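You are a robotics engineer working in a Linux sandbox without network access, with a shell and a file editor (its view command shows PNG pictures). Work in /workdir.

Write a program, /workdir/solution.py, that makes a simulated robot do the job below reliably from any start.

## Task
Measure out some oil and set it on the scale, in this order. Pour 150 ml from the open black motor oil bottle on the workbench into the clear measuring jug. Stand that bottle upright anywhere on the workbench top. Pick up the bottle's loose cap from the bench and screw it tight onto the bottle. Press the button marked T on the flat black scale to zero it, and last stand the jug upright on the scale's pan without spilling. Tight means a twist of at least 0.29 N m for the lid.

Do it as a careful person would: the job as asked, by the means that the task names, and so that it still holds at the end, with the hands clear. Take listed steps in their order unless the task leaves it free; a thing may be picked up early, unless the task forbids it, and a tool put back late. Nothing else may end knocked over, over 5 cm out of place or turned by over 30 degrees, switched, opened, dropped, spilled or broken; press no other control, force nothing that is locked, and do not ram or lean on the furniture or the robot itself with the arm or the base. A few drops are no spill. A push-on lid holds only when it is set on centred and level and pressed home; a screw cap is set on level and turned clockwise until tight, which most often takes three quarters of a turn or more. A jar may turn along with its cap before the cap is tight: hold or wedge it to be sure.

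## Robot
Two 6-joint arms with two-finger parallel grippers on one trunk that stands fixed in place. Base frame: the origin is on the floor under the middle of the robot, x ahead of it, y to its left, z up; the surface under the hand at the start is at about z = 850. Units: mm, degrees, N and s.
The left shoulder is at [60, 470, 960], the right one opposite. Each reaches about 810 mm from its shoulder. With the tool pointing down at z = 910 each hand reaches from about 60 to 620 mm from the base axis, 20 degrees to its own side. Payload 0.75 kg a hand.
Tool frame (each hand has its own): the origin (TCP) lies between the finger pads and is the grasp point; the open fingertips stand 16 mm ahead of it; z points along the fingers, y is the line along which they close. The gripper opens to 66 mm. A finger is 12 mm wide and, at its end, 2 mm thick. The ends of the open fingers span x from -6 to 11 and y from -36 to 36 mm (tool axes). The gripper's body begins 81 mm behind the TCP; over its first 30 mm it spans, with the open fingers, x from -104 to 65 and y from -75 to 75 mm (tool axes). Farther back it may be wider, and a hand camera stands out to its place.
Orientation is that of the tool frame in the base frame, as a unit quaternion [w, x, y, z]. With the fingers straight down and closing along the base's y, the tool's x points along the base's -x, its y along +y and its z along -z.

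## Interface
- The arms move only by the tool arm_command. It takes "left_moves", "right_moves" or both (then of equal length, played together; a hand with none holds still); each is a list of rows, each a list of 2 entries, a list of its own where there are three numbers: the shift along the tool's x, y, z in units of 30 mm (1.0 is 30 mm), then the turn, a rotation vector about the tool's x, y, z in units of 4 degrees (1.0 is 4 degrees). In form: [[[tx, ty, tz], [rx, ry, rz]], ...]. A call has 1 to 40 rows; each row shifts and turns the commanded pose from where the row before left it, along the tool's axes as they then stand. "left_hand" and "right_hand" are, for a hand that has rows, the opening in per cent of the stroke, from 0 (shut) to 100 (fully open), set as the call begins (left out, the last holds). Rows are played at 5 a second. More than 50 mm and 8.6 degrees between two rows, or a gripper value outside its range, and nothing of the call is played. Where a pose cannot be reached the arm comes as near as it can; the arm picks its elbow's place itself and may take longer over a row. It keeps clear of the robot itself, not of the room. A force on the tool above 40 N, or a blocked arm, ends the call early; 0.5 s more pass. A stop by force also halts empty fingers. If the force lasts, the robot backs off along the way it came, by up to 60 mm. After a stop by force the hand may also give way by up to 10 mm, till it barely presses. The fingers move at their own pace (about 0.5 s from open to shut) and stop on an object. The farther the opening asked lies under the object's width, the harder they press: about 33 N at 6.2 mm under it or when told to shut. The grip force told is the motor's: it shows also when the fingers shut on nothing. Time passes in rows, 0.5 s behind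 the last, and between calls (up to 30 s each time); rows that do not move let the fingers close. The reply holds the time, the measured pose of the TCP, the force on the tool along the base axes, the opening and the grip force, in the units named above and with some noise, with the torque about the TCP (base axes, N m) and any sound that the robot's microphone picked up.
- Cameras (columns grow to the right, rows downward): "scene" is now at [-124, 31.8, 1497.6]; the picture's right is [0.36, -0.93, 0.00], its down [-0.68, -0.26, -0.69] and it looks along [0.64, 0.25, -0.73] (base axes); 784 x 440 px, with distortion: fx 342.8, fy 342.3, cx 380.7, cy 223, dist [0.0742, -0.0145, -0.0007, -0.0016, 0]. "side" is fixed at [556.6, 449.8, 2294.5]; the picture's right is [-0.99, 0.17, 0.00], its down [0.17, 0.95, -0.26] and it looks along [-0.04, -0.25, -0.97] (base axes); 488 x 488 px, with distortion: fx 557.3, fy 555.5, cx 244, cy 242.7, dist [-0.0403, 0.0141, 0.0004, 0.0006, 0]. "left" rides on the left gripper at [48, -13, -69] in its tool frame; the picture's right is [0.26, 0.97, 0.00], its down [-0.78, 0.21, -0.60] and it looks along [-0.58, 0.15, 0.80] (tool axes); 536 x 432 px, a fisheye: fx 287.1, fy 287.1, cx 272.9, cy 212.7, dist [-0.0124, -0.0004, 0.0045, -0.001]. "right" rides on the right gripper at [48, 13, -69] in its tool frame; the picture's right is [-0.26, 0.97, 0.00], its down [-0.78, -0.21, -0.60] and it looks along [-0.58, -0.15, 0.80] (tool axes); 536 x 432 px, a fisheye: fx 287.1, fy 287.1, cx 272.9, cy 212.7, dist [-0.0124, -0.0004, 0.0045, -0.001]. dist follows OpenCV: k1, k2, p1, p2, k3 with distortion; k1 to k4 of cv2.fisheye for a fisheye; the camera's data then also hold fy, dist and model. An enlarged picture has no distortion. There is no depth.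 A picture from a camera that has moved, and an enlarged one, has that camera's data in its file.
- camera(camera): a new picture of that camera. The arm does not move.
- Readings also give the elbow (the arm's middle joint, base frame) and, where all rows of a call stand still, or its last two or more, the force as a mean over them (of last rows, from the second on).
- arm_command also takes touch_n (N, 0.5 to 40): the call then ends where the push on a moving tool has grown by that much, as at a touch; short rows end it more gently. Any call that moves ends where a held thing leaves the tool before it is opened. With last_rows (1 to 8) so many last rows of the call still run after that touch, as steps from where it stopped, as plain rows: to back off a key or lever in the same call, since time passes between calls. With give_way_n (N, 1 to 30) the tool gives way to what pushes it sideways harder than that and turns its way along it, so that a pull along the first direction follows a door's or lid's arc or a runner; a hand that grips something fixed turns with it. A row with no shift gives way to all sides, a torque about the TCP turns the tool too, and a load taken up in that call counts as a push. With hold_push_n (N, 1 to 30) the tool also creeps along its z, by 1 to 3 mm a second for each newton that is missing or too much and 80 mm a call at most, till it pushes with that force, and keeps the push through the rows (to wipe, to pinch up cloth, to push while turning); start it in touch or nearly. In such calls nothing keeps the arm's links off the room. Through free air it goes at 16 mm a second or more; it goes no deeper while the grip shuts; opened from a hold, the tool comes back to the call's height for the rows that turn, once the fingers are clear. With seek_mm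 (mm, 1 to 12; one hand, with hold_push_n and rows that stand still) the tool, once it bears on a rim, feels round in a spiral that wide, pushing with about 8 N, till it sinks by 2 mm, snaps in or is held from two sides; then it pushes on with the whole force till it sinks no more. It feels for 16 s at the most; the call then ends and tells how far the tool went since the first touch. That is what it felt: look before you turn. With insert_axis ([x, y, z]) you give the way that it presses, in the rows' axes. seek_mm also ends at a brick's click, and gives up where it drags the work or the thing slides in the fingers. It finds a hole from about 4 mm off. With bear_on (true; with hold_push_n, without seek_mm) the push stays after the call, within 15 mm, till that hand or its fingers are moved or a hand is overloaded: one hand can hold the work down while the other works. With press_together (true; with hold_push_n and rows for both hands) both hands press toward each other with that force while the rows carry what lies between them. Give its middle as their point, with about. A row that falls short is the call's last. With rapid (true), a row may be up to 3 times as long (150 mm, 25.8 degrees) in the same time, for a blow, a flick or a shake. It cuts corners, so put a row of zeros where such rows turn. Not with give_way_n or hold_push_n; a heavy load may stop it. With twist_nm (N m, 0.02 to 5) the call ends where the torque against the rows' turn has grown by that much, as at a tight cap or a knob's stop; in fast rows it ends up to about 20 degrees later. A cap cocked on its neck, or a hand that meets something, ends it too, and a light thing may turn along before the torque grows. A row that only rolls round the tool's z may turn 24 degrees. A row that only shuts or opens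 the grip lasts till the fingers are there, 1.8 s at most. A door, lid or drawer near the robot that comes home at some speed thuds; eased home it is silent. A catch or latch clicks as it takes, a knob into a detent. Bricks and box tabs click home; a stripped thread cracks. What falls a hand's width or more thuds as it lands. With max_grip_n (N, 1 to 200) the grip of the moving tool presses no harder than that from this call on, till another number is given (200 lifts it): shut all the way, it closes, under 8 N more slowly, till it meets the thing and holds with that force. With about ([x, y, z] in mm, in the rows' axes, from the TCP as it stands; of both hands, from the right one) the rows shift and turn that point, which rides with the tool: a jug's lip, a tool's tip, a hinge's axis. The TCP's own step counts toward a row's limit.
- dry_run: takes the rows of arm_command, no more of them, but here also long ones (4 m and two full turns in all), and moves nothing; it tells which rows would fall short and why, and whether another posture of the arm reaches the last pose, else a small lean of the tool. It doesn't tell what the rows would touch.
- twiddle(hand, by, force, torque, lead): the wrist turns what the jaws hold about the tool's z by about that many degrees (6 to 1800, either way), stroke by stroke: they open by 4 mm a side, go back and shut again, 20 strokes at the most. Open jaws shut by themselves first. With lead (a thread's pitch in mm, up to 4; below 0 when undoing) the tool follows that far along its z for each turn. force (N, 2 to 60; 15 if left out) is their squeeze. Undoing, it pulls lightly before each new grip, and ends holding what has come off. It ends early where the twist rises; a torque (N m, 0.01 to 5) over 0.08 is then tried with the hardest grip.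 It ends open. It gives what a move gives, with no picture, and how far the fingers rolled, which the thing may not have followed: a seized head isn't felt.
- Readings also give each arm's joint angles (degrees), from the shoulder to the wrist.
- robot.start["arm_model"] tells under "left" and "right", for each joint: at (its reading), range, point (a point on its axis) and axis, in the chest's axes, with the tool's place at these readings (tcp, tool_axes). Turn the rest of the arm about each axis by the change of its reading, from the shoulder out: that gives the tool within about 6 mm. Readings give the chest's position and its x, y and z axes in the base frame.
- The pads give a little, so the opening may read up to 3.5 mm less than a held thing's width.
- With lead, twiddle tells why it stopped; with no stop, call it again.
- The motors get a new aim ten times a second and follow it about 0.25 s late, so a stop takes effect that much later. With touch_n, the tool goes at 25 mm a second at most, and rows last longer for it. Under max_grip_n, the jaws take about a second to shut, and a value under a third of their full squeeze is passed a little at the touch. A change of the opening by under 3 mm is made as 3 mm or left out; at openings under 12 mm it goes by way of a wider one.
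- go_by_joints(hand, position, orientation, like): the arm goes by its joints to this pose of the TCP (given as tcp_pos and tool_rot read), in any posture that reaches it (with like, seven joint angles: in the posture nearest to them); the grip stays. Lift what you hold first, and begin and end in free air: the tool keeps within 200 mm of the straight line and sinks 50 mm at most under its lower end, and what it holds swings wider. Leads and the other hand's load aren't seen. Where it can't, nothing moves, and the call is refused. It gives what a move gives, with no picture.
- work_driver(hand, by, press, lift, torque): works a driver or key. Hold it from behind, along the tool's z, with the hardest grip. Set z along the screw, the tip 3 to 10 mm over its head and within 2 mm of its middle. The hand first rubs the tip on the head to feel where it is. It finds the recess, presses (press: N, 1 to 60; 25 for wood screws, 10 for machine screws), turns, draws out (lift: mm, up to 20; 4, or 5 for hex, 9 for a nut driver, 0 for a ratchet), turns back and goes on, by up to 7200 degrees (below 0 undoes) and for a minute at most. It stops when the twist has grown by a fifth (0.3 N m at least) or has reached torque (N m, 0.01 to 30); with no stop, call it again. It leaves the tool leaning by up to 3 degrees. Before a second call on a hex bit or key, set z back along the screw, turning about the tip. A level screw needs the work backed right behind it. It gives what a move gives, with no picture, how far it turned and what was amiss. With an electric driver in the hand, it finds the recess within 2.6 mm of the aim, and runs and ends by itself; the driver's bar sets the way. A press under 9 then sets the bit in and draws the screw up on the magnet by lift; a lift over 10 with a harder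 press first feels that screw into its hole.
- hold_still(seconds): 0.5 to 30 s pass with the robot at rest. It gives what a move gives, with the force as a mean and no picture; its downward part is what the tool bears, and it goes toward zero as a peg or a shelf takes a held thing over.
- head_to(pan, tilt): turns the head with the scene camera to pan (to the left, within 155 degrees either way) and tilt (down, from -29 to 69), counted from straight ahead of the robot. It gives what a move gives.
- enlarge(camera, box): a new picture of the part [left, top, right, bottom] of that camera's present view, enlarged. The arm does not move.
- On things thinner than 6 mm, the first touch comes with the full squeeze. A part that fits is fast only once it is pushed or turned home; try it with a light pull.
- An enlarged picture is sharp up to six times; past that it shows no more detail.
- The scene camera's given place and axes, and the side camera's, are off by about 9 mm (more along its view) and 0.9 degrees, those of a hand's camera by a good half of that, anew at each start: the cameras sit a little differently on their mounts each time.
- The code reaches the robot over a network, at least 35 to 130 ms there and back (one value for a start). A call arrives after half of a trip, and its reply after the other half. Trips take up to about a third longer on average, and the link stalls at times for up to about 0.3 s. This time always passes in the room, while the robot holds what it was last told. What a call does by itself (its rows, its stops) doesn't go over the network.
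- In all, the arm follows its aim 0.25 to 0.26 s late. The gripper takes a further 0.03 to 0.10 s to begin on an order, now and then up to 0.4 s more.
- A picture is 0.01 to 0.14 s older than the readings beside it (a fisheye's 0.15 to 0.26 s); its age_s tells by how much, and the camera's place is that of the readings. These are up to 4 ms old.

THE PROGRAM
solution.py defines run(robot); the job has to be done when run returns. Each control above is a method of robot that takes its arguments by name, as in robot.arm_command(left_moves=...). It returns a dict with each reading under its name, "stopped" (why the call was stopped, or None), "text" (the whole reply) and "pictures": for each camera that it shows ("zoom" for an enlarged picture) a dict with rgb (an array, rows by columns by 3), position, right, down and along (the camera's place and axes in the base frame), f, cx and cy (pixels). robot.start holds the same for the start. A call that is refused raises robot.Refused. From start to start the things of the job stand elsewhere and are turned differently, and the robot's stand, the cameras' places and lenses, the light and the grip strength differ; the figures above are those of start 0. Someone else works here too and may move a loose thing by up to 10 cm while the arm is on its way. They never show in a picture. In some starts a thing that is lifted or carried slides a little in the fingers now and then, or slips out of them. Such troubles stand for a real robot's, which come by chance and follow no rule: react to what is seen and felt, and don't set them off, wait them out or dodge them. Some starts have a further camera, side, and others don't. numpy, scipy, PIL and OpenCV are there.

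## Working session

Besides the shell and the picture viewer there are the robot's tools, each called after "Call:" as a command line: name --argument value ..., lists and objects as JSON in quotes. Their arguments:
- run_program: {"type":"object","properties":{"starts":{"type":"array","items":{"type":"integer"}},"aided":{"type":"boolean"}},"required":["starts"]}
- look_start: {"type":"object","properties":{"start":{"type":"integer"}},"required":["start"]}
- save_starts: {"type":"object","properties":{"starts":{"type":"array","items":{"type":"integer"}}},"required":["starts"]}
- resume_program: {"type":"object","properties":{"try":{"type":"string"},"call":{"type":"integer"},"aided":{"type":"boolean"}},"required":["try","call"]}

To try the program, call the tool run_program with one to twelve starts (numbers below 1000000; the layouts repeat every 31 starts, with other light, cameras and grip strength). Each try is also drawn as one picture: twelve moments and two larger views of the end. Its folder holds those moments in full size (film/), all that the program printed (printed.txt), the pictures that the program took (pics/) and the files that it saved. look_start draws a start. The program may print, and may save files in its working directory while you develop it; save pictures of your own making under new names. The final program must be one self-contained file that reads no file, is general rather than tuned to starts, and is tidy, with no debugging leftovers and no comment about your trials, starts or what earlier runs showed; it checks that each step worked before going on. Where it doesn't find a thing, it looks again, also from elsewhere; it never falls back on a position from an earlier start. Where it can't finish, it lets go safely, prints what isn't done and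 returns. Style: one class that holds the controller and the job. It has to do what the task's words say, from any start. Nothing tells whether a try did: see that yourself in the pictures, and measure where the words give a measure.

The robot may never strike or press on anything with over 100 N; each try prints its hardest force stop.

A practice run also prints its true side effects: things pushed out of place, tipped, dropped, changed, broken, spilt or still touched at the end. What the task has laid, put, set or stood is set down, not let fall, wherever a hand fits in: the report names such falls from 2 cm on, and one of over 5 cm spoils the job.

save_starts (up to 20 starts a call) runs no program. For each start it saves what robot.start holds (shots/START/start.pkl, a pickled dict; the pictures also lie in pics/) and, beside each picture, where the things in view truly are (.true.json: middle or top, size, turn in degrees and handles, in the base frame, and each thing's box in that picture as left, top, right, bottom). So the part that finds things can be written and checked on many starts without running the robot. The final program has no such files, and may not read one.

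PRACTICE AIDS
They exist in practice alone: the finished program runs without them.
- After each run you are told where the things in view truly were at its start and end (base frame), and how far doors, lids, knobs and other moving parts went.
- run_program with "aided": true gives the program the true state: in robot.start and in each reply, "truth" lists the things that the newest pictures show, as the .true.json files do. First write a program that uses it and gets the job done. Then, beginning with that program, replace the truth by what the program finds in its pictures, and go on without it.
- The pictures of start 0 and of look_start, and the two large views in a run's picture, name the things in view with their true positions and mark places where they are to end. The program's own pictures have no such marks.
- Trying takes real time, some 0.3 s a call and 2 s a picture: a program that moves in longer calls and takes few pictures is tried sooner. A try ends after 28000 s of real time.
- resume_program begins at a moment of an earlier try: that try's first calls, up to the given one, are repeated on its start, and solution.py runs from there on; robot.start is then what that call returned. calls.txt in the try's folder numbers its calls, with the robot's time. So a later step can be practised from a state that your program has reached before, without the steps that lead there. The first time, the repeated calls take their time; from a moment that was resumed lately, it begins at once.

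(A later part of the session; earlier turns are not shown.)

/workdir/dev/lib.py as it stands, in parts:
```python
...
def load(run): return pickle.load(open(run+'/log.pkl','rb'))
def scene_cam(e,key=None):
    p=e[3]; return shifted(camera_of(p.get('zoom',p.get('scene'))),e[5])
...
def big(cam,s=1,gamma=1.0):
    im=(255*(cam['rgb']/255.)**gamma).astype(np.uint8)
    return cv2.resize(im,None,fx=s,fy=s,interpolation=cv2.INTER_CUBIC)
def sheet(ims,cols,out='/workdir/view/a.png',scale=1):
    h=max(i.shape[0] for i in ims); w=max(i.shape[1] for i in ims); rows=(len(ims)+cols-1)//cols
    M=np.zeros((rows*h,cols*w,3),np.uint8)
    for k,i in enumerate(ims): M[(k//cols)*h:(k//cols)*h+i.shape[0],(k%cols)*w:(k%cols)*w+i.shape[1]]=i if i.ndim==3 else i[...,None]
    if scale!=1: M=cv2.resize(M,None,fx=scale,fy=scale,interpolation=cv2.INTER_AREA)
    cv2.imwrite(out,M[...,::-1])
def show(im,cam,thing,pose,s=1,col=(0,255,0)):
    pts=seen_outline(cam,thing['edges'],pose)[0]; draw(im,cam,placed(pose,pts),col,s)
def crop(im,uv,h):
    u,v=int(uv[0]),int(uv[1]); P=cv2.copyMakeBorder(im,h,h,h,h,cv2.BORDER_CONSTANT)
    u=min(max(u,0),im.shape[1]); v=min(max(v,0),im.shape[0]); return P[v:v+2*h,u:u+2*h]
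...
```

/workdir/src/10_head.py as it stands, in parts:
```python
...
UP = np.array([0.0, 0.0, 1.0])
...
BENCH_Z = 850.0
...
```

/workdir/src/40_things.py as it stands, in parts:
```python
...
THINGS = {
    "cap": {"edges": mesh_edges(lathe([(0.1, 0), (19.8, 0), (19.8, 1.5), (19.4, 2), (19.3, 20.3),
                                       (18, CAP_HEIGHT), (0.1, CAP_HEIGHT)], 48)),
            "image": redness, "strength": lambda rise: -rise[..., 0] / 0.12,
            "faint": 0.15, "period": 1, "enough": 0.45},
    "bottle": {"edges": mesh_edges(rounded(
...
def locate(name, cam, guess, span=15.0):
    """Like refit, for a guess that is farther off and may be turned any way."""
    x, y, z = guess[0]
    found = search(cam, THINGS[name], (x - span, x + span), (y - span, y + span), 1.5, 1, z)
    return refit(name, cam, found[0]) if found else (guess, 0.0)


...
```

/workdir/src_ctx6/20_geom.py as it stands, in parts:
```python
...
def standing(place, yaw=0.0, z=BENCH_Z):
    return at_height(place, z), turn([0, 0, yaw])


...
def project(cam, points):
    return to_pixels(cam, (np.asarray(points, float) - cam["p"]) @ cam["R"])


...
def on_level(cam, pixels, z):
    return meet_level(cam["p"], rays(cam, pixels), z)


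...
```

```bash
cd /workdir; cat src/70_pour.py src/75_cap.py src/80_scale.py src/90_job.py; cat dev/mk.sh dev/b.sh dev/e19.py dev/e21.py dev/s.sh dev/r.sh dev/c.sh; ls dev runs
```

```text
    # ------------------------------------------------------------ pouring

    def take_bottle(self):
        """Come down over the bottle with level fingers, grip its flat sides and lift it."""
        bottle = self.things["bottle"]
        self.grip("left", 66, 1)
        self.swing("left", (bottle[0] + UP * 295, tool_axes(heading_of(bottle), 10)))
        grasp = compose(self.look_down_at("bottle", "left"), SIDE_GRASP)
        self.swing("left", raised(grasp, 185))
        self.go("left", raised(grasp, 140), speed=60.0)
        if self.look_again("bottle") is None:
            raise RuntimeError("the bottle is no longer where it was")
        self.descend("left", grasp, (110, 90, 70, 50, 25, 0))
        self.shut_on("bottle", "left", FLAT_SIDES)
        self.held["left"] = "bottle", relative(self.pose("left"), self.things["bottle"])
        self.go("left", raised(self.pose("left"), 35), speed=40.0, within=5.0)
        self.check_held("left")

    def tip_bottle(self, way, *tilts):
        self.go("left", *[self.holding_at("left", pour_pose(way, tilt)) for tilt in tilts],
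                speed=60.0, spin=12.0, within=4.0)

    def roll_bottle(self, angle):
        """Tip the bottle on or back by the wrist's last joint alone."""
        if self.roll("left", angle, 6.5):
            raise RuntimeError("the bottle met something over the jug")

    def read_jug(self):
        """Bring the ml of oil in the jug up to date from a new picture."""
        jug, thing = self.things["jug"], THINGS["jug"]
        cam = self.zoom_on("jug", jug, 6)
        pose, share = fit_outline(cam, thing, jug, [3, 3, 0, 0, 0, 0], (3, 1.2))
        if share < 0.6 * thing["enough"] or gap(pose, jug)[0] > 4:
            raise RuntimeError("the jug is no longer under the bottle")
        tints = jug_tints(cam, jug[0])
        self.empty_jug = self.empty_jug or tints
        self.oil_ml = oil_volume(tints, self.empty_jug)

    def let_flow(self, way):
        """Tip on in steps that keep the flow gentle, till the jug is about to have enough."""
        begun, rate, aimed = self.oil_ml, 0.0, 0.0
        while (missing := OIL_ML - TRAILING_ML - self.oil_ml) > rate:
            tilt = tilt_of(self.held_pose("left"))
            before, then = self.oil_ml, self.state["time_s"]
            if tilt > 118:
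                raise RuntimeError("the bottle holds too little oil")
            wanted = np.clip(missing / 5, 3.0, 13.0)
            step = 0.4 * (np.sqrt(wanted) - np.sqrt(rate)) + 0.02 * rate
            if (before < begun + 3 and wanted > 6) or tilt > aimed + 12:
                self.move("left", self.holding_at("left", pour_pose(way, tilt + step)))
                aimed = tilt
            else:
                self.roll_bottle(step)
            self.read_jug()
            gain = (self.oil_ml - before) / (self.state["time_s"] - then)
            rate = max(0.4 * rate + 0.6 * gain, 0.0)

    def measure_out(self, way):
        """Pour, read the jug at rest, and top it up if it is short."""
        if self.oil_ml < 3:
            self.empty_jug = None
        self.read_jug()
        self.tip_bottle(way, 66)
        back = 0.0
        while self.oil_ml < OIL_ML - TRAILING_ML - 1:
            self.roll_bottle(back)
            try:
                self.let_flow(way)
            finally:
                self.roll_bottle(-12.0 * ("left" in self.held))
            self.call("hold_still", seconds=3.0)
            self.read_jug()
            back = 8.0

    def pour_oil(self):
        if self.poured:
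            return
        for name in THINGS:
            self.find(name)
        self.put_bottle_at(self.place_for_pouring(self.pour_ways()))
        self.take_bottle()
        self.refresh("jug")
        way = self.choose_way(self.pour_ways(), self.joints("left"))[1]
        if way is None:
            raise RuntimeError("the bottle cannot be brought over the jug")
        start, here = self.holding_at("left", pour_pose(way, 0)), self.pose("left")
        self.go("left", (at_height(here[0], start[0][2]), here[1]), start, speed=70.0, spin=20.0,
                within=5.0)
        self.check_held("left")
        self.tip_bottle(way, 30, 55)
        try:
            self.check_held("left")
            self.measure_out(way)
            self.poured = True
            print(f"Poured about {self.oil_ml:.0f} ml.")
        finally:
            if "left" in self.held:
                self.tip_bottle(way, 55, 30, 0)

    def stand_bottle(self):
        if "left" in self.held:
            self.put_back("left")
        self.rise("left")
        self.park("left")
        self.find("bottle")

    # ------------------------------------------------------------ capping

    def cap_on_neck(self):
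        """The cap's height over the bottle's foot, if the head sees it on the neck, else None."""
        guess = raised(standing(self.things["bottle"][0]), CAP_TIGHT_Z + 1)
        cam, thing = self.zoom_on("cap", guess), THINGS["cap"]
        fits = [fit_outline(cam, thing, raised(guess, z), [1, 1, 8, 0, 0, 0]) for z in (0, 8, 16)]
        pose, share = max(fits, key=lambda fit: fit[1])
        return pose[0][2] - BENCH_Z if share > 0.8 * thing["enough"] else None

    def ready_cap(self):
        """Move the jug, the bottle or the cap till the cap can be gripped from straight above."""
        for name in THINGS:
            self.find(name)
        with self.supposing(bottle=self.place_clear_of("cap") or self.things["bottle"]):
            blocked = self.cap_choice() is None
        if blocked and gap(self.things["jug"], self.things["cap"])[0] < 200:
            self.put_jug_beside_scale(1)
        if self.cap_choice() is None or self.rate_place(self.things["bottle"]) < 0.4:
            self.put_bottle_at(self.place_clear_of("cap"))
        if self.cap_choice() is None:
            self.shift("cap", self.choose_grasp("cap", self.cap_options()))
        choice = self.cap_choice()
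        if choice is None:
            raise RuntimeError("the cap cannot be gripped from above")
        return choice[1]

    def over_neck(self, height):
        """The tool at this height over the bottle, with its wrist wound up for a long turn."""
        place = self.things["bottle"][0]
        heading = bearing(place - self.arms["left"]["shoulder"])
        return place + UP * height, tool_axes(heading, 0, -160)

    def bottle_by(self, part, height, cam):
        """The bottle's pose, from where a hand's camera sees its mouth or its cap."""
        place, axes = self.things["bottle"]
        guesses = [standing(place + off, 0, BENCH_Z + height)
                   for off in (0, *4 * level(np.arange(0, 360, 60)))]
        pose, share = max((fit_outline(cam, part, guess, [5, 5, 2, 0, 0, 0], (4, 2, 1.2, 1.0))
                           for guess in guesses), key=lambda fit: fit[1])
        if share < 0.8 * part["enough"]:
            raise RuntimeError("the bottle is no longer where it was")
        return at_height(pose[0], BENCH_Z), axes

    def seat_cap(self):
        """Set the held cap level on the neck, dabbing round the place seen till it goes over."""
        def tool_at(height, off=0.0):
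            place, axes = self.over_neck(height)
            return place + off - axes @ self.held["left"][1][0], axes

        def cap_height():
            return self.held_pose("left")[0][2] - BENCH_Z

        self.rise("left")
        self.come_down("left", compose(self.over_neck(270), standing([-23, 0], 0, 0)), ["bottle"])
        cam = self.hand_view("left", self.hand_picture("left"))
        cap, share = fit_outline(cam, THINGS["cap"], self.held_pose("left"), [3, 3, 3, 2, 2, 0])
        if share < 0.7 * THINGS["cap"]["enough"]:
            raise RuntimeError("the cap is not seen in the hand")
        self.held["left"] = "cap", relative(self.pose("left"), cap)
        self.things["bottle"] = self.bottle_by(MOUTH, 0, cam)
        self.go("left", tool_at(MOUTH_Z + 14), speed=30.0, within=2.0)
        for dab in range(30):
            off = 0.4 * np.sqrt(dab) * level(137.5 * dab)
            self.go("left", tool_at(MOUTH_Z + 6, off), speed=30.0, within=2.5)
            self.move("left", tool_at(MOUTH_Z - 8, off), speed=15.0)
            if cap_height() < MOUTH_Z - 3.5:
                break
        else:
            raise RuntimeError("the cap did not go over the neck")
        self.move("left", tool_at(CAP_TIGHT_Z + 2), speed=15.0)
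        self.move("left", tool_at(CAP_TIGHT_Z), speed=2.0, push=8.0)
        if abs(cap_height() - CAP_TIGHT_Z - 2) > 6:
            raise RuntimeError("the cap does not rest on the neck's thread")

    def start_cap(self):
        """Pick up the cap and turn it half a turn onto the neck, so that its thread bears."""
        self.find("bottle")
        if self.cap_on_neck() is None:
            self.take("cap", "left", self.ready_cap())
            self.seat_cap()
            del self.held["left"]
            self.roll("left", 180, 5.0, twist_nm=0.2)
            self.clear_hand("left")
            self.find("bottle")
            if self.cap_on_neck() is None:
                raise RuntimeError("the cap is not seen on the neck")
        self.things.pop("cap", None)

    def ready_bottle(self):
        """Stand the bottle where both hands get at it, with the jug out of the way."""
        for name in list(self.things):
            self.find(name)
        place = self.place_for_tightening()
        for side in (1, -1):
            if place is None:
                self.put_jug_beside_scale(side)
                place = self.place_for_tightening()
        self.put_bottle_at(place)

    def hold_bottle(self):
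        """Hold the standing bottle by its flat sides, so that it cannot turn with the cap."""
        self.grip("right", 66, 1)
        self.come_down("right", compose(self.things["bottle"], HOLD_LOOK), ["bottle"])
        cam = self.hand_view("right", self.hand_picture("right"))
        grasp = compose(self.bottle_by(THINGS["cap"], CAP_TIGHT_Z, cam), HOLD_GRASP)
        self.go("right", raised(grasp, 120), speed=50.0, within=2.0)
        self.descend("right", grasp, (90, 68, 45, 22, 0))
        self.shut_on("bottle", "right", FLAT_SIDES)
        self.relax("right")

    def grip_cap_on_neck(self):
        self.grip("left", 66, 1)
        self.come_down("left", self.over_neck(270), ["bottle"])
        cam = self.hand_view("left", self.hand_picture("left"))
        self.things["bottle"] = self.bottle_by(THINGS["cap"], CAP_TIGHT_Z, cam)
        self.descend("left", self.over_neck(CAP_TIGHT_Z + 16), (30, 15, 0))
        self.shut_on("cap", "left")
        self.relax("left")

    def wrist_room(self):
        """How many degrees the left wrist can still turn the cap on."""
        return self.joints("left")[5] - self.arms["left"]["range"][5, 0] - 4

    def turn_cap(self):
        """Turn the cap on as far as the wrist goes, slowly once it bears; tells if it is tight."""
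        while self.wrist_room() > 10:
            self.roll("left", self.wrist_room() - 3, 5.0, twist_nm=0.15)
            twists = []
            while self.wrist_room() > 2.5 and (len(twists) < 3 or twists[-1] > 0.1):
                self.call("hold_still", seconds=1.0)
                twists.append(self.state["left_moment"][2])
                if twists[-1] > TWIST_NM or (len(twists) > 7 and min(twists[-5:]) > TWIST_NM - 0.1):
                    return True
                self.roll("left", 2.5, 2.5)
        return False

    def tighten_cap(self):
        """Hold the bottle and turn its cap tight, with a new grip if the wrist is at its end."""
        self.start_cap()
        self.ready_bottle()
        self.hold_bottle()
        self.grip_cap_on_neck()
        room = self.wrist_room()
        tight = self.turn_cap()
        if not tight:
            self.let_go("left")
            self.roll("left", self.wrist_room() - room, 20.0)
            self.shut_on("cap", "left")
            tight = self.turn_cap()
        for hand in HANDS:
            self.clear_hand(hand)
        self.find("bottle")
        if not tight or (self.cap_on_neck() or np.inf) > CAP_TIGHT_Z + 3.5:
            raise RuntimeError("the cap is not tight on the neck")

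    # ------------------------------------------------------------ the scale

    def zero_scale(self):
        """Press the T button with the tips of the shut fingers."""
        scale = self.find("scale")
        self.refresh("jug")
        options = [(hand, (BUTTON - axes @ FINGERTIP, axes), None) for hand in HANDS[::-1]
                   for lean in (0, 20, 35) for aside in (0, -30, 30, -60, 60, -90, 90)
                   for axes in [tool_axes(self.radial(hand, scale) + aside, lean)]]
        choice = self.choose_grasp("scale", options)
        if choice is None:
            raise RuntimeError("the scale's button is out of reach")
        hand, press, _ = choice
        self.grip(hand, 0, 1)
        self.come_down(hand, raised(compose(scale, press), HOVER), ["scale"])
        press = compose(self.look_down_at("scale", hand), press)
        self.go(hand, raised(press, 25), speed=40.0, within=1.5)
        self.go(hand, raised(press, 9), speed=25.0, within=1.5)
        for depth in (5, 6, 7, 8):
            self.move(hand, raised(press, -depth), speed=12.0)
            if "click" in self.state["text"]:
                break
        else:
            raise RuntimeError("the scale's button did not click")
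        self.rise(hand)
        self.park(hand)

    def jug_on_pan(self):
        guess = standing(self.pan(), 0, BENCH_Z + PAN_Z)
        pose, fit = locate("jug", self.zoom_on("jug", guess, 20), guess, 25.0)
        return fit > 0.85 and gap(pose, guess)[0] < 22

    def weigh_jug(self):
        """Pinch the jug's wall and stand the jug in the middle of the pan."""
        self.find("scale")
        if not self.jug_on_pan():
            self.find("jug")
            if self.jug_choice([self.pan()]) is None:
                self.put_jug_beside_scale(1)
            self.put_jug_at([self.pan()])
            if not self.jug_on_pan():
                raise RuntimeError("the jug is not seen on the pan")

    # ------------------------------------------------------------ the job

    def prepare(self):
        self.calibrate()
        self.survey_bench()

    def clear_hand(self, hand):
        """Set down what a hand holds, and take the hand out of the work."""
        if hand in self.held:
            try:
                self.put_back(hand)
            except (RuntimeError, self.robot.Refused):
                if hand in self.held:
                    drop = self.held_pose(hand)[0][2] - BENCH_Z + 3
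                    self.move(hand, raised(self.pose(hand), -drop), speed=25.0)
        self.let_go(hand)
        self.rise(hand)
        self.park(hand)

    def attempt(self, step, tries=5):
        """Do a step; after a mishap clear the hands, look again and begin the step anew."""
        for _ in range(tries):
            try:
                step()
                return True
            except (RuntimeError, self.robot.Refused) as mishap:
                print(f"Mishap: {mishap}.")
            for hand in HANDS:
                try:
                    self.clear_hand(hand)
                except (RuntimeError, self.robot.Refused) as mishap:
                    print(f"Mishap: {mishap}.")
        return False

    def work(self):
        steps = [(self.prepare, "find the bench"), (self.pour_oil, "pour the oil"),
                 (self.stand_bottle, "stand the bottle"), (self.tighten_cap, "screw the cap on"),
                 (self.zero_scale, "zero the scale"), (self.weigh_jug, "stand the jug on the scale")]
        for number, (step, _) in enumerate(steps):
            if not self.attempt(step):
                print("Not done: " + ", ".join(words for _, words in steps[number:]) + ".")
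                return
        print("The job is done.")


def run(robot):
    OilJob(robot).work()
#!/bin/bash
cd /workdir; cat "$@" > solution.py; python3 -m py_compile solution.py && echo built
#!/bin/bash
# build a dev program: all of src without its run(), the harness and the named parts
cd /workdir; (cat src/*.py | python3 -c "import sys; s=sys.stdin.read(); print(s[:s.rindex('def run(robot)')])"; cat dev/harness.py dev/full.py "$@") > solution.py; python3 -m py_compile solution.py && echo built
def run(robot): harness(robot, lambda d: d.work())
def body(d):
    d.things['jug']=standing([383.1,97.1],81.6); d.things['scale']=standing([397.6,-90],0.2)
    d.held['right']='jug',relative(d.pose('right'),standing([384,96.8],81.6,878))
    d.note_sliding('right',np.array([0,0.9,-7.9,-0.9,6.9,2.9]))
    print('pose',d.pose('right')[0],d.torques('right'),d.loads['right'])
    hand,grasp,goal=d.jug_choice([d.pan()]); print(hand,goal[0],heading_of(goal))
    poses=d.carry_path('jug',goal); print([p[0] for p in poses])
    play=d.play
    def slow(hand,rows,**o):
        for i in range(0,len(rows),2):
            play(hand,rows[i:i+2],**o); d.look(); t=d.truth['measuring jug']; print('   jug',t['centre'],t['yaw'],t['tilt'])
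    d.play=slow
    d.move('right',*[d.holding_at('right',p) for p in poses],speed=70.,spin=20.)
LOADS=[0,0,0,0,0,0.]
def run(robot): harness(robot, body, '/workdir/runs/033_start157/zero_scale.pkl')
#!/bin/bash
# short summary of runs: steps, mishaps, texts
for r in /workdir/runs/$1*; do echo "##### $(basename $r)"; grep -E "^(Mishap|Not done|The job|Poured|Traceback|[A-Za-z]*Error)|TEXT" $r/out.txt | grep -v -E "TEXT \['stops so far[^']*'\] None|changed by as much as|heard: click" | cut -c1-${2:-150} | uniq; done
#!/bin/bash
# r.sh RUN FROM TO [width]: calls FROM..TO of a run
awk -v a=$2 -v b=$3 '/^#[0-9]+/{n=substr($1,2)+0} n>=a&&n<=b' /workdir/runs/$1/out.txt | grep -v -E "TEXT \['stops so far[^']*'\] None" | sed -e "s/arm_command //; s/go_by_joints/gbj/; s/the force on the tool changed by as much.*/TOUCH/; s/  */ /g; s/'//g" | cut -c1-${4:-170}
#!/bin/bash
# compact view: only the marks, texts and mishaps of a run
grep -E "^(Mishap|Not done|The job|Poured|Traceback|[A-Za-z]*Error|   > |=== END|  File)|TEXT" /workdir/runs/$1/out.txt | grep -v -E "> find |changed by as much as" | sed -e "s/  */ /g; s/'//g; s/\.0\b//g" | cut -c1-${2:-190}
dev:
a1.py
a2.py
a3.py
a4.py
a5.py
a6.py
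b.sh
base.py
c.sh
disp.py
e1.py
e10.py
e11.py
e12.py
e13.py
e14.py
e15.py
e16.py
e17.py
e18.py
e19.py
e2.py
e20.py
e21.py
e3.py
e4.py
e5.py
e6.py
e7.py
e8.py
e9.py
f1.py
f2.py
full.py
harness.py
lib.py
mk.sh
mont.py
o.sh
p1.py
p10.py
p11.py
p12.py
p13.py
p14.py
p15.py
p16.py
p2.py
p3.py
p4.py
p5.py
p6.py
p7.py
p8.py
p9.py
r.sh
reg.py
s.sh
sb.py
shape.py
sj.py
sub.py
summ.py
t_kin.py
t_search.py
v1.py
v10.py
v11.py
v12.py
v13.py
v14.py
v15.py
v16.py
v17.py
v18.py
v19.py
v2.py
v20.py
v21.py
v22.py
v23.py
v24.py
v25.py
v26.py
v27.py
v28.py
v29.py
v3.py
v30.py
v4.py
v5.py
v6.py
v7.py
v8.py
v9.py

runs:
003_start1
004_start17
005_start0
006_start2
006_start31
006_start5
007_start17
008_start1
008_start19
008_start4
009_start1
010_start4
011_start4
012_start4
013_start14
013_start17
013_start20
013_start22
013_start23
013_start25
013_start3
013_start7
014_start3
015_start3
016_start3
017_start3
018_start3
019_start3
020_start100
020_start101
020_start103
020_start106
020_start110
020_start114
021_start100
022_start100
023_start100
024_start106
025_start106
026_start106
027_start106
028_start106
029_start106
030_start106
031_start124
031_start125
031_start126
031_start142
031_start143
031_start147
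032_start143
033_start157
033_start158
033_start159
033_start160
033_start161
033_start164
033_start166
033_start167
033_start169
033_start174
034_start157
```

```bash
cd /workdir; cat dev/harness.py dev/full.py dev/lib.py dev/v29.py dev/sub.py; ls shots | tr '\n' ' '; ls runs/033_start159 runs/033_start159/pics | head -30
```

```text
import sys, pickle, time, traceback
np.set_printoptions(suppress=True, precision=1, linewidth=200)
class Dev(OilJob):
    def __init__(s, robot, saved=None):
        s.log=[]; s.truth={}; s.n=0; s.tag=''
        if saved is None: OilJob.__init__(s, robot)
        else:
            s.__dict__.update(saved); s.robot=robot; s.state.update(robot.start); s.log=[]; s.n=0; s.__dict__.setdefault('loads',{h:np.array([0,.7,.3,0,0,0]) for h in HANDS})
        s.see(robot.start)
    def see(s,r):
        for t in r.get('truth',[]) or []: s.truth[t['name']]=t
    def call(s, name, **kw):
        r=OilJob.call(s,name,**kw); s.n+=1; s.see(r)
        if r.get('pictures'): s.log.append((s.n,s.tag,{k:v for k,v in s.state.items() if k not in('pictures','truth','arm_model')},r['pictures'],dict(s.truth),s.head_error.copy(),dict(s.errors)))
        known=('time_s','left_','right_','chest','head pan','taken')
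        ex=[l for l in r['text'].split('\n') if l and not l.startswith(known+('stops so far',)) and 'joints allow' not in l and 'of its own' not in l]
        hs=[h for h in HANDS if h+'_moves' in kw or kw.get('hand')==h]
        for h in hs:
            p,R=s.pose(h); o={k:v for k,v in kw.items() if k not in('left_moves','right_moves','position','orientation','like','hand')}
            print(f"#{s.n} t={s.state['time_s']} {name} {h[0]} n={len(kw.get(h+'_moves',[]))} {o or ''} p={p} q={s.joints(h)} F={s.state[h+'_contact_force']} M={s.state[h+'_moment']} o={s.state[h+'_opening']} g={s.state[h+'_grasp_force']}")
        if ex or r.get('stopped'): print(f'#{s.n}   TEXT',ex,r.get('stopped'))
        return r
    def snapshot(s,name):
        pickle.dump({k:v for k,v in s.__dict__.items() if k not in('robot','log')},open(name+'.pkl','wb')); print('SNAP',name,'at call',s.n)
    def true(s,name,key='centre'): return np.array(s.truth[name][key],float)
    def tell(s,*names):
        s.look()
        for n in names: print('TRUTH',{k:v for k,v in s.truth[n].items() if k not in('size',)})
def harness(robot, body, saved=None):
    out=sys.stdout; sys.stdout=open('out.txt','w')
    d=Dev(robot, saved and pickle.load(open(saved,'rb')))
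    try: body(d)
    except Exception: traceback.print_exc(file=sys.stdout); print('EXCEPTION',file=out)
    finally:
        pickle.dump(d.log,open('log.pkl','wb')); sys.stdout.flush(); sys.stdout=out
NAMES=('motor oil bottle','lid','measuring jug')
def attempt(s,step,tries=3):
    print('=== STEP',step.__name__,'t',s.state['time_s'],'real',round(time.time()-T0)); s.tag=step.__name__
    ok=OilJob.attempt(s,step,tries)
    s.look(); print('=== END',step.__name__,ok,{n[:3]:(t.get('centre'),t.get('yaw'),t.get('tilt')) for n,t in s.truth.items() if n in NAMES or 'scale' in n})
    print('=== BELIEF',{n:(p[0].round(1).tolist(),round(heading_of(p))) for n,p in s.things.items()})
    if step.__name__=='weigh_jug' and 'scale' in s.things: s.tag='display'; s.enlarge(placed(s.things['scale'],np.array([[-86,0,18.]])))
    s.snapshot(step.__name__); sys.stdout.flush(); return ok
Dev.attempt=attempt
def logged(name,fmt):
    f=getattr(OilJob,name)
    def g(s,*a,**k):
        r=f(s,*a,**k); print('   >',name,fmt(s,a,r)); return r
    setattr(Dev,name,g)
logged('read_jug',lambda s,a,r:f"t={s.state['time_s']} tilt={tilt_of(s.held_pose('left')):.2f} V={s.oil_ml:.1f}")
logged('find',lambda s,a,r:f"{a[0]} {r[0]} {heading_of(r):.1f}")
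logged('look_down_at',lambda s,a,r:f"{a[0]} {r[0]} {heading_of(r):.1f}")
logged('check_held',lambda s,a,r:f"{s.held[a[0]][0]} at {s.held_pose(a[0])[0]} tilt {tilt_of(s.held_pose(a[0])):.1f} tcp-in-thing {inverse(s.held[a[0]][1])[0]}")
logged('cap_on_neck',lambda s,a,r:f"{r}")
logged('turn_cap',lambda s,a,r:f"{r}")
for nm in ('start_cap','ready_bottle','hold_bottle','put_jug_at','put_bottle_at'): logged(nm,lambda s,a,r:(s.look(),'DONE',{n[:3]:(t.get('centre'),t.get('yaw'),t.get('tilt')) for n,t in s.truth.items() if n in NAMES})[1:])
logged('choose_way',lambda s,a,r:'') if False else None
T0=time.time()
_refit=refit
def refit(name,cam,pose):
    r=_refit(name,cam,pose); print(f"   ~ refit {name} {'hand' if cam['fisheye'] else 'head'} fit={r[1]:.2f} moved={gap(r[0],pose)[0]:.1f},{gap(r[0],pose)[1]:.1f} at {r[0][0][:2]}"); return r
_fo=fit_outline
def fit_outline(cam,thing,pose,spread,*a):
    r=_fo(cam,thing,pose,spread,*a)
    if cam['fisheye'] and list(spread[:3]) in([5,5,2],[3,3,3]): print(f"   ~ part {r[0][0]} {r[1]:.2f}")
    return r
import pickle, glob, sys, time
exec(''.join(open(f).read() for f in sorted(glob.glob('/workdir/src/[1-4]*.py'))))
np.set_printoptions(suppress=True,precision=2,linewidth=200)
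def load(run): return pickle.load(open(run+'/log.pkl','rb'))
def scene_cam(e,key=None):
    p=e[3]; return shifted(camera_of(p.get('zoom',p.get('scene'))),e[5])
def ring(c,r,z,n=72): return at_height(c,z)+level(np.arange(n)*360/n)*r
def draw(im,cam,P,col=(0,255,0),s=1,dots=True):
    uv=(project(cam,np.reshape(P,(-1,3)))+0.5)*s-0.5
    for u,v in uv:
        if abs(u)<1e4 and abs(v)<1e4: cv2.circle(im,(int(u*16),int(v*16)),14,col,-1,cv2.LINE_AA,4)
def big(cam,s=1,gamma=1.0):
    im=(255*(cam['rgb']/255.)**gamma).astype(np.uint8)
    return cv2.resize(im,None,fx=s,fy=s,interpolation=cv2.INTER_CUBIC)
def sheet(ims,cols,out='/workdir/view/a.png',scale=1):
    h=max(i.shape[0] for i in ims); w=max(i.shape[1] for i in ims); rows=(len(ims)+cols-1)//cols
    M=np.zeros((rows*h,cols*w,3),np.uint8)
    for k,i in enumerate(ims): M[(k//cols)*h:(k//cols)*h+i.shape[0],(k%cols)*w:(k%cols)*w+i.shape[1]]=i if i.ndim==3 else i[...,None]
    if scale!=1: M=cv2.resize(M,None,fx=scale,fy=scale,interpolation=cv2.INTER_AREA)
    cv2.imwrite(out,M[...,::-1])
def show(im,cam,thing,pose,s=1,col=(0,255,0)):
    pts=seen_outline(cam,thing['edges'],pose)[0]; draw(im,cam,placed(pose,pts),col,s)
def crop(im,uv,h):
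    u,v=int(uv[0]),int(uv[1]); P=cv2.copyMakeBorder(im,h,h,h,h,cv2.BORDER_CONSTANT)
    u=min(max(u,0),im.shape[1]); v=min(max(v,0),im.shape[0]); return P[v:v+2*h,u:u+2*h]
exec(''.join(open(f).read() for f in sorted(glob.glob('/workdir/src/[5-9]*.py'))))
def job(path):
    J=OilJob.__new__(OilJob); J.__dict__.update(pickle.load(open(path,'rb'))); return J
def plane(cam,pose,ur,vr,step=0.4,gamma=0.6,grid=20):
    U,V=np.meshgrid(np.arange(*ur,step),np.arange(vr[1],vr[0],-step)); im=drape([cam],placed(pose,np.stack([U,0*U,V],-1)))[0]
    im=(255*(im.clip(0,255)/255)**gamma).astype(np.uint8).copy(); o=im.copy()
    for u in range(-400,400,grid):
        x=int((u-ur[0])/step); y=int((vr[1]-u)/step)
        cv2.line(o,(x,0),(x,2000),(0,255,0),1); cv2.line(o,(0,y),(2000,y),(0,255,0),1); cv2.putText(im,str(u),(x,10),0,0.35,(255,0,0)); cv2.putText(im,str(u),(0,y),0,0.35,(255,0,0))
    return cv2.addWeighted(im,0.75,o,0.25,0)
import re,glob,numpy as np,pickle
for name,key in (('jug','mea'),('bottle','mot'),('cap','lid'),('scale','par')):
  for cam in ('head','hand'):
    T,F=[],[]
    for f in glob.glob('/workdir/runs/0[23]*/out.txt'):
        L=open(f).read().split('\n')
        pl=[np.array(eval(m)[:2]) for l in L for m in re.findall(r"'%s': \((\[[^\]]*\])"%key,l)]
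        if not pl: continue
        for l in L:
            m=re.search(r'~ refit %s %s fit=([\d.]+) .* at \[\s*([-\d.]+)\s+([-\d.]+)'%(name,cam),l)
            if m:
                p=np.array([float(m[2]),float(m[3])]); d=min(np.linalg.norm(p-q) for q in pl)
                (T if d<22 else F).append(float(m[1]))
    print(name,cam,'near truth',len(T),np.sort(T)[:14].round(2),np.median(T),'| far',len(F),np.sort(F)[::-1][:14].round(2))
def sub(path, old, new):
    path='/workdir/src/'+path; s=open(path).read(); assert s.count(old)==1, (path, old, s.count(old)); open(path,'w').write(s.replace(old,new))
def between(path, start, end, new):
    path='/workdir/src/'+path; s=open(path).read(); a=s.index(start); b=len(s) if end is None else s.index(end,a+1); open(path,'w').write(s[:a]+new+s[b:])
0 1 10 11 12 13 14 15 16 17 18 19 2 20 21 22 23 24 25 26 27 28 29 3 30 4 5 6 7 8 9 runs/033_start159:
calls.txt
film
film.png
log.pkl
out.txt
pics
pour_oil.pkl
prepare.pkl
printed.txt
solution.py

runs/033_start159/pics:
000_left.json
000_left.png
000_right.json
000_right.png
000_scene.json
000_scene.png
000_side.json
000_side.png
005_scene.json
005_scene.png
006_zoom.json
006_zoom.png
007_zoom.json
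007_zoom.png
008_zoom.json
008_zoom.png
009_zoom.json
```

```bash
cd /workdir; grep -n -E "refit|> find|Mishap|=== " runs/033_start159/out.txt | head -90 | cut -c1-190
```

```text
1:=== STEP prepare t 0.0 real 0
24:=== END prepare True {'mot': ([389.0, 433.0, 961.0], 93.0, 0), 'mea': ([463.0, 177.0, 922.0], -76.0, 0), 'par': ([400.0, -90.0, 859.0], -90.0, 0), 'lid': ([350.0, 270.0, 861.0], -90.0, 0)
25:=== BELIEF {}
27:=== STEP pour_oil t 106.1 real 191
28:   ~ refit cap head fit=1.85 moved=0.8,0.0 at [354.3 269.3]
29:   ~ refit cap head fit=0.57 moved=0.8,0.0 at [376.3 595.2]
30:   ~ refit cap head fit=0.18 moved=5.6,0.0 at [ 493.7 -196.2]
31:   ~ refit cap head fit=0.50 moved=1.0,0.0 at [ 489.5 -153.8]
32:   > find cap [354.3 269.3 850. ] 0.0
33:   ~ refit bottle head fit=1.36 moved=0.3,2.9 at [393.8 431.6]
34:   ~ refit bottle head fit=0.35 moved=0.6,2.9 at [470.5 186.4]
35:   ~ refit bottle head fit=0.78 moved=0.8,3.1 at [325.8 613.7]
36:   ~ refit bottle head fit=0.40 moved=3.4,2.7 at [331.2 -62.6]
37:   > find bottle [393.8 431.6 850. ] 92.9
38:   ~ refit jug head fit=1.54 moved=0.4,2.3 at [462.7 189.3]
39:   ~ refit jug head fit=0.95 moved=0.3,0.4 at [406.8 439.2]
40:   ~ refit jug head fit=0.76 moved=0.5,0.4 at [349.7 260.5]
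41:   ~ refit jug head fit=0.77 moved=1.8,0.9 at [339.6 -54.3]
42:   > find jug [462.7 189.3 850. ] -75.7
43:   ~ refit scale head fit=1.59 moved=1.5,0.1 at [403.7 -89.4]
44:   ~ refit scale head fit=0.46 moved=0.5,0.4 at [363.1 -88.6]
45:   ~ refit scale head fit=0.49 moved=0.8,0.5 at [434.6 -89.2]
46:   ~ refit scale head fit=0.51 moved=0.4,0.1 at [ 435.1 -283.1]
47:   > find scale [403.7 -89.4 850. ] -0.1
51:   ~ refit bottle head fit=1.43 moved=0.1,0.1 at [393.7 431.5]
52:   ~ refit bottle hand fit=1.21 moved=1.0,2.6 at [393.6 432.5]
75:   ~ refit bottle head fit=1.51 moved=0.0,0.2 at [343.8 106.4]
76:   > find bottle [343.8 106.4 850. ] 115.8
80:   ~ refit bottle head fit=1.50 moved=0.1,0.8 at [343.7 106.3]
81:   ~ refit bottle hand fit=1.17 moved=0.9,0.8 at [343.  106.8]
85:   ~ refit bottle head fit=1.62 moved=1.0,0.7 at [343.9 106.5]
96:   ~ refit jug head fit=0.56 moved=0.8,0.6 at [462.6 190.1]
97:   ~ refit jug head fit=0.07 moved=2.0,0.0 at [378.2 116. ]
98:   ~ refit jug head fit=0.79 moved=1.7,1.2 at [339.8 -54.2]
99:   ~ refit jug head fit=1.02 moved=2.5,2.7 at [575.5 144.5]
100:   ~ refit jug head fit=0.14 moved=3.8,1.4 at [383.1 280.8]
190:Mishap: the bottle holds too little oil.
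191:   ~ refit cap head fit=1.85 moved=0.1,0.0 at [354.3 269.3]
192:   ~ refit jug head fit=0.87 moved=1.2,0.5 at [576.7 144.4]
193:   ~ refit jug head fit=1.54 moved=0.8,0.6 at [462.8 189.2]
194:   ~ refit jug head fit=0.74 moved=0.5,0.4 at [309.1  53. ]
195:   ~ refit jug head fit=0.80 moved=1.7,0.8 at [450.7 287. ]
196:   ~ refit jug head fit=0.85 moved=2.7,0.5 at [350.  -56.6]
197:   ~ refit scale head fit=1.58 moved=0.0,0.0 at [403.6 -89.4]
213:   ~ refit cap head fit=1.85 moved=0.2,0.0 at [354.4 269.4]
214:   > find cap [354.4 269.4 850. ] 0.0
215:   ~ refit bottle head fit=1.47 moved=3.3,2.0 at [347.1 109. ]
216:   > find bottle [347.1 109.  850. ] -62.1
217:   ~ refit jug head fit=1.61 moved=2.3,1.1 at [461.5 191.2]
218:   > find jug [461.5 191.2 850. ] -74.5
219:   ~ refit scale head fit=1.60 moved=0.1,0.0 at [403.7 -89.3]
220:   > find scale [403.7 -89.3 850. ] -0.1
224:   ~ refit bottle head fit=1.46 moved=0.1,0.3 at [347.1 109. ]
225:   ~ refit bottle hand fit=1.31 moved=0.2,0.3 at [346.9 109.1]
229:   ~ refit bottle head fit=1.52 moved=0.3,1.5 at [347.2 109.2]
239:   ~ refit jug head fit=0.57 moved=1.4,0.1 at [462.6 190.3]
240:   ~ refit jug head fit=0.23 moved=6.6,3.0 at [379.5 112.1]
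241:   ~ refit jug head fit=1.01 moved=1.3,1.2 at [563.2 126.6]
242:   ~ refit jug head fit=0.83 moved=3.0,0.6 at [575.7 254.6]
243:   ~ refit jug head fit=1.08 moved=0.8,1.7 at [537.3 -34.5]
382:Mishap: the bottle holds too little oil.
383:   ~ refit cap head fit=1.85 moved=0.1,0.0 at [354.3 269.2]
384:   ~ refit jug head fit=1.03 moved=2.7,1.7 at [540. -35.]
385:   ~ refit scale head fit=1.61 moved=0.1,0.0 at [403.7 -89.4]
400:   ~ refit cap head fit=1.85 moved=0.1,0.0 at [354.4 269.4]
401:   > find cap [354.4 269.4 850. ] 0.0
402:   ~ refit bottle head fit=1.47 moved=1.3,0.6 at [348.7 110.3]
403:   > find bottle [348.7 110.3 850. ] -61.5
404:   ~ refit jug head fit=1.04 moved=1.4,1.0 at [538.8 -34.3]
405:   > find jug [538.8 -34.3 850. ] 65.3
406:   ~ refit scale head fit=1.58 moved=0.1,0.0 at [403.7 -89.3]
407:   > find scale [403.7 -89.3 850. ] -0.1
411:   ~ refit bottle head fit=1.47 moved=0.0,0.5 at [348.7 110.4]
412:   ~ refit bottle hand fit=1.33 moved=0.6,1.9 at [348.2 110.8]
430:   ~ refit bottle head fit=1.30 moved=0.8,1.0 at [453.3 381.7]
431:   > find bottle [453.3 381.7 850. ] -14.0
435:   ~ refit bottle head fit=1.38 moved=0.1,0.1 at [453.2 381.8]
436:   ~ refit bottle hand fit=1.34 moved=0.5,2.0 at [453.5 381.3]
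441:   ~ refit bottle head fit=1.45 moved=1.3,3.4 at [452.2 381.9]
451:   ~ refit jug head fit=0.95 moved=1.6,0.6 at [537.3 -34. ]
536:Mishap: the bottle holds too little oil.
537:   ~ refit cap head fit=1.85 moved=0.2,0.0 at [354.3 269.2]
538:   ~ refit jug head fit=0.93 moved=4.3,1.0 at [533.1 -33.3]
539:   ~ refit scale head fit=1.58 moved=0.0,0.0 at [403.7 -89.3]
554:=== END pour_oil False {'mot': ([453.0, 380.0, 961.0], 168.0, 0), 'mea': ([489.0, 245.0, 922.0], -123.0, 0), 'par': ([400.0, -90.0, 859.0], -90.0, 0), 'lid': ([350.0, 270.0, 861.0], -90.
555:=== BELIEF {'cap': ([354.3, 269.2, 850.0], 0), 'bottle': ([455.7, 382.0, 850.0], -12), 'jug': ([533.1, -33.3, 850.0], 65), 'scale': ([403.7, -89.3, 850.0], 0)}
```

```bash
cd /workdir; cat > dev/v31.py <<'E'
# gather jug fits (true and false) from all logged head zooms
exec(open('/workdir/dev/lib.py').read())
import os
out=[]
for run in sorted(glob.glob('/workdir/runs/03[13]_*'))+sorted(glob.glob('/workdir/runs/020_*')):
    if not os.path.exists(run+'/log.pkl'): continue
    L=load(run); n=0
    print(run,len(L),sum('zoom' in e[3] for e in L))
E
python3 dev/v31.py; du -sh runs; df -h /workdir | tail -1
```

```text
/workdir/runs/031_start124 159 110
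/workdir/runs/031_start125 144 97
/workdir/runs/031_start126 144 97
/workdir/runs/031_start142 151 102
/workdir/runs/031_start143 135 92
/workdir/runs/031_start147 158 109
/workdir/runs/033_start157 166 116
/workdir/runs/033_start158 143 98
/workdir/runs/033_start159 251 214
/workdir/runs/033_start160 141 96
/workdir/runs/033_start161 148 101
/workdir/runs/033_start164 152 104
/workdir/runs/033_start166 156 109
/workdir/runs/033_start167 145 98
/workdir/runs/033_start169 146 99
/workdir/runs/033_start174 158 108
/workdir/runs/020_start100 91 54
/workdir/runs/020_start101 135 86
/workdir/runs/020_start103 128 81
/workdir/runs/020_start106 169 99
/workdir/runs/020_start110 76 30
/workdir/runs/020_start114 149 98
12G	runs
/dev/vda        252G   13G   69G  16% /
```

```bash
cd /workdir; cat > dev/v31.py <<'E'
# gather jug fits (true and false) from logged head zooms
exec(open('/workdir/dev/lib.py').read())
import os,re
from multiprocessing import Pool
def work(run):
    L=load(run); out=[]; seen=[]
    txt=open(run+'/out.txt').read()
    for e in L:
        if 'zoom' not in e[3] or e[1]=='prepare': continue
        cam=scene_cam(e); h,w=cam['rgb'].shape[:2]
        c=on_level(cam,[w/2,h/2],BENCH_Z+72)
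        width=np.linalg.norm(on_level(cam,[w/2,0],922)-on_level(cam,[w/2,h],922))
        if width<170: continue
        t=e[4].get('measuring jug')
        if t is None: continue
        tc=np.array(t['centre'],float)
        isj=np.linalg.norm((tc-c)[:2])<40
        key=(tuple((c[:2]/15).round()),e[1])
        if sum(k==key for k in seen)>=2: continue
        seen.append(key)
        z=BENCH_Z+(18 if isj and tc[2]>933 and tc[2]<945 else 0)
        pose,fit=locate('jug',cam,standing(c,0,z),25.)
        if fit>0.75: out.append(dict(run=run,n=e[0],tag=e[1],cam=cam,pose=pose,fit=fit,tc=tc,err=np.linalg.norm((pose[0]-tc)[:2])))
    return out
runs=sorted(glob.glob('/workdir/runs/03[13]_*'))+sorted(glob.glob('/workdir/runs/020_*'))
with Pool(2) as p: R=sum(p.map(work,runs,1),[])
pickle.dump(R,open('/workdir/tmp_jugfits.pkl','wb')); print(len(R))
E
OMP_NUM_THREADS=1 timeout 570 python3 dev/v31.py
```

```text
1064
```

```bash
cd /workdir; cat > dev/v32.py <<'E'
exec(open('/workdir/dev/lib.py').read())
R=pickle.load(open('/workdir/tmp_jugfits.pkl','rb'))
T=[r for r in R if r['err']<22]; F=[r for r in R if r['err']>=22]
print(len(T),len(F)); T.sort(key=lambda r:r['fit']); F.sort(key=lambda r:-r['fit'])
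print([round(r['fit'],2) for r in T[:30]]); print([round(r['fit'],2) for r in F[:30]])
ims=[]
for r in T[:4]+T[len(T)//2:len(T)//2+2]+F[:6]:
    im=big(r['cam']); uv=project(r['cam'],r['pose'][0]+UP*72)
    o=im.copy(); show(o,r['cam'],THINGS['jug'],r['pose']); im=cv2.addWeighted(im,0.8,o,0.2,0)
    im=crop(im,uv,220).copy(); cv2.putText(im,f"{r['run'][-3:]} {r['fit']:.2f} {r['err']:.0f}",(5,15),0,0.5,(255,255,0)); ims.append(im)
sheet(ims,4)
E
python3 dev/v32.py
```

```text
211 853
[0.81, 0.96, 0.96, 0.98, 0.98, 0.99, 1.0, 1.05, 1.06, 1.06, 1.06, 1.07, 1.07, 1.09, 1.1, 1.1, 1.11, 1.14, 1.15, 1.15, 1.16, 1.16, 1.17, 1.17, 1.21, 1.21, 1.23, 1.25, 1.25, 1.26]
[1.56, 1.45, 1.42, 1.28, 1.27, 1.27, 1.26, 1.26, 1.24, 1.24, 1.24, 1.22, 1.22, 1.21, 1.19, 1.19, 1.18, 1.18, 1.18, 1.17, 1.16, 1.16, 1.16, 1.16, 1.16, 1.16, 1.15, 1.15, 1.14, 1.14]
```

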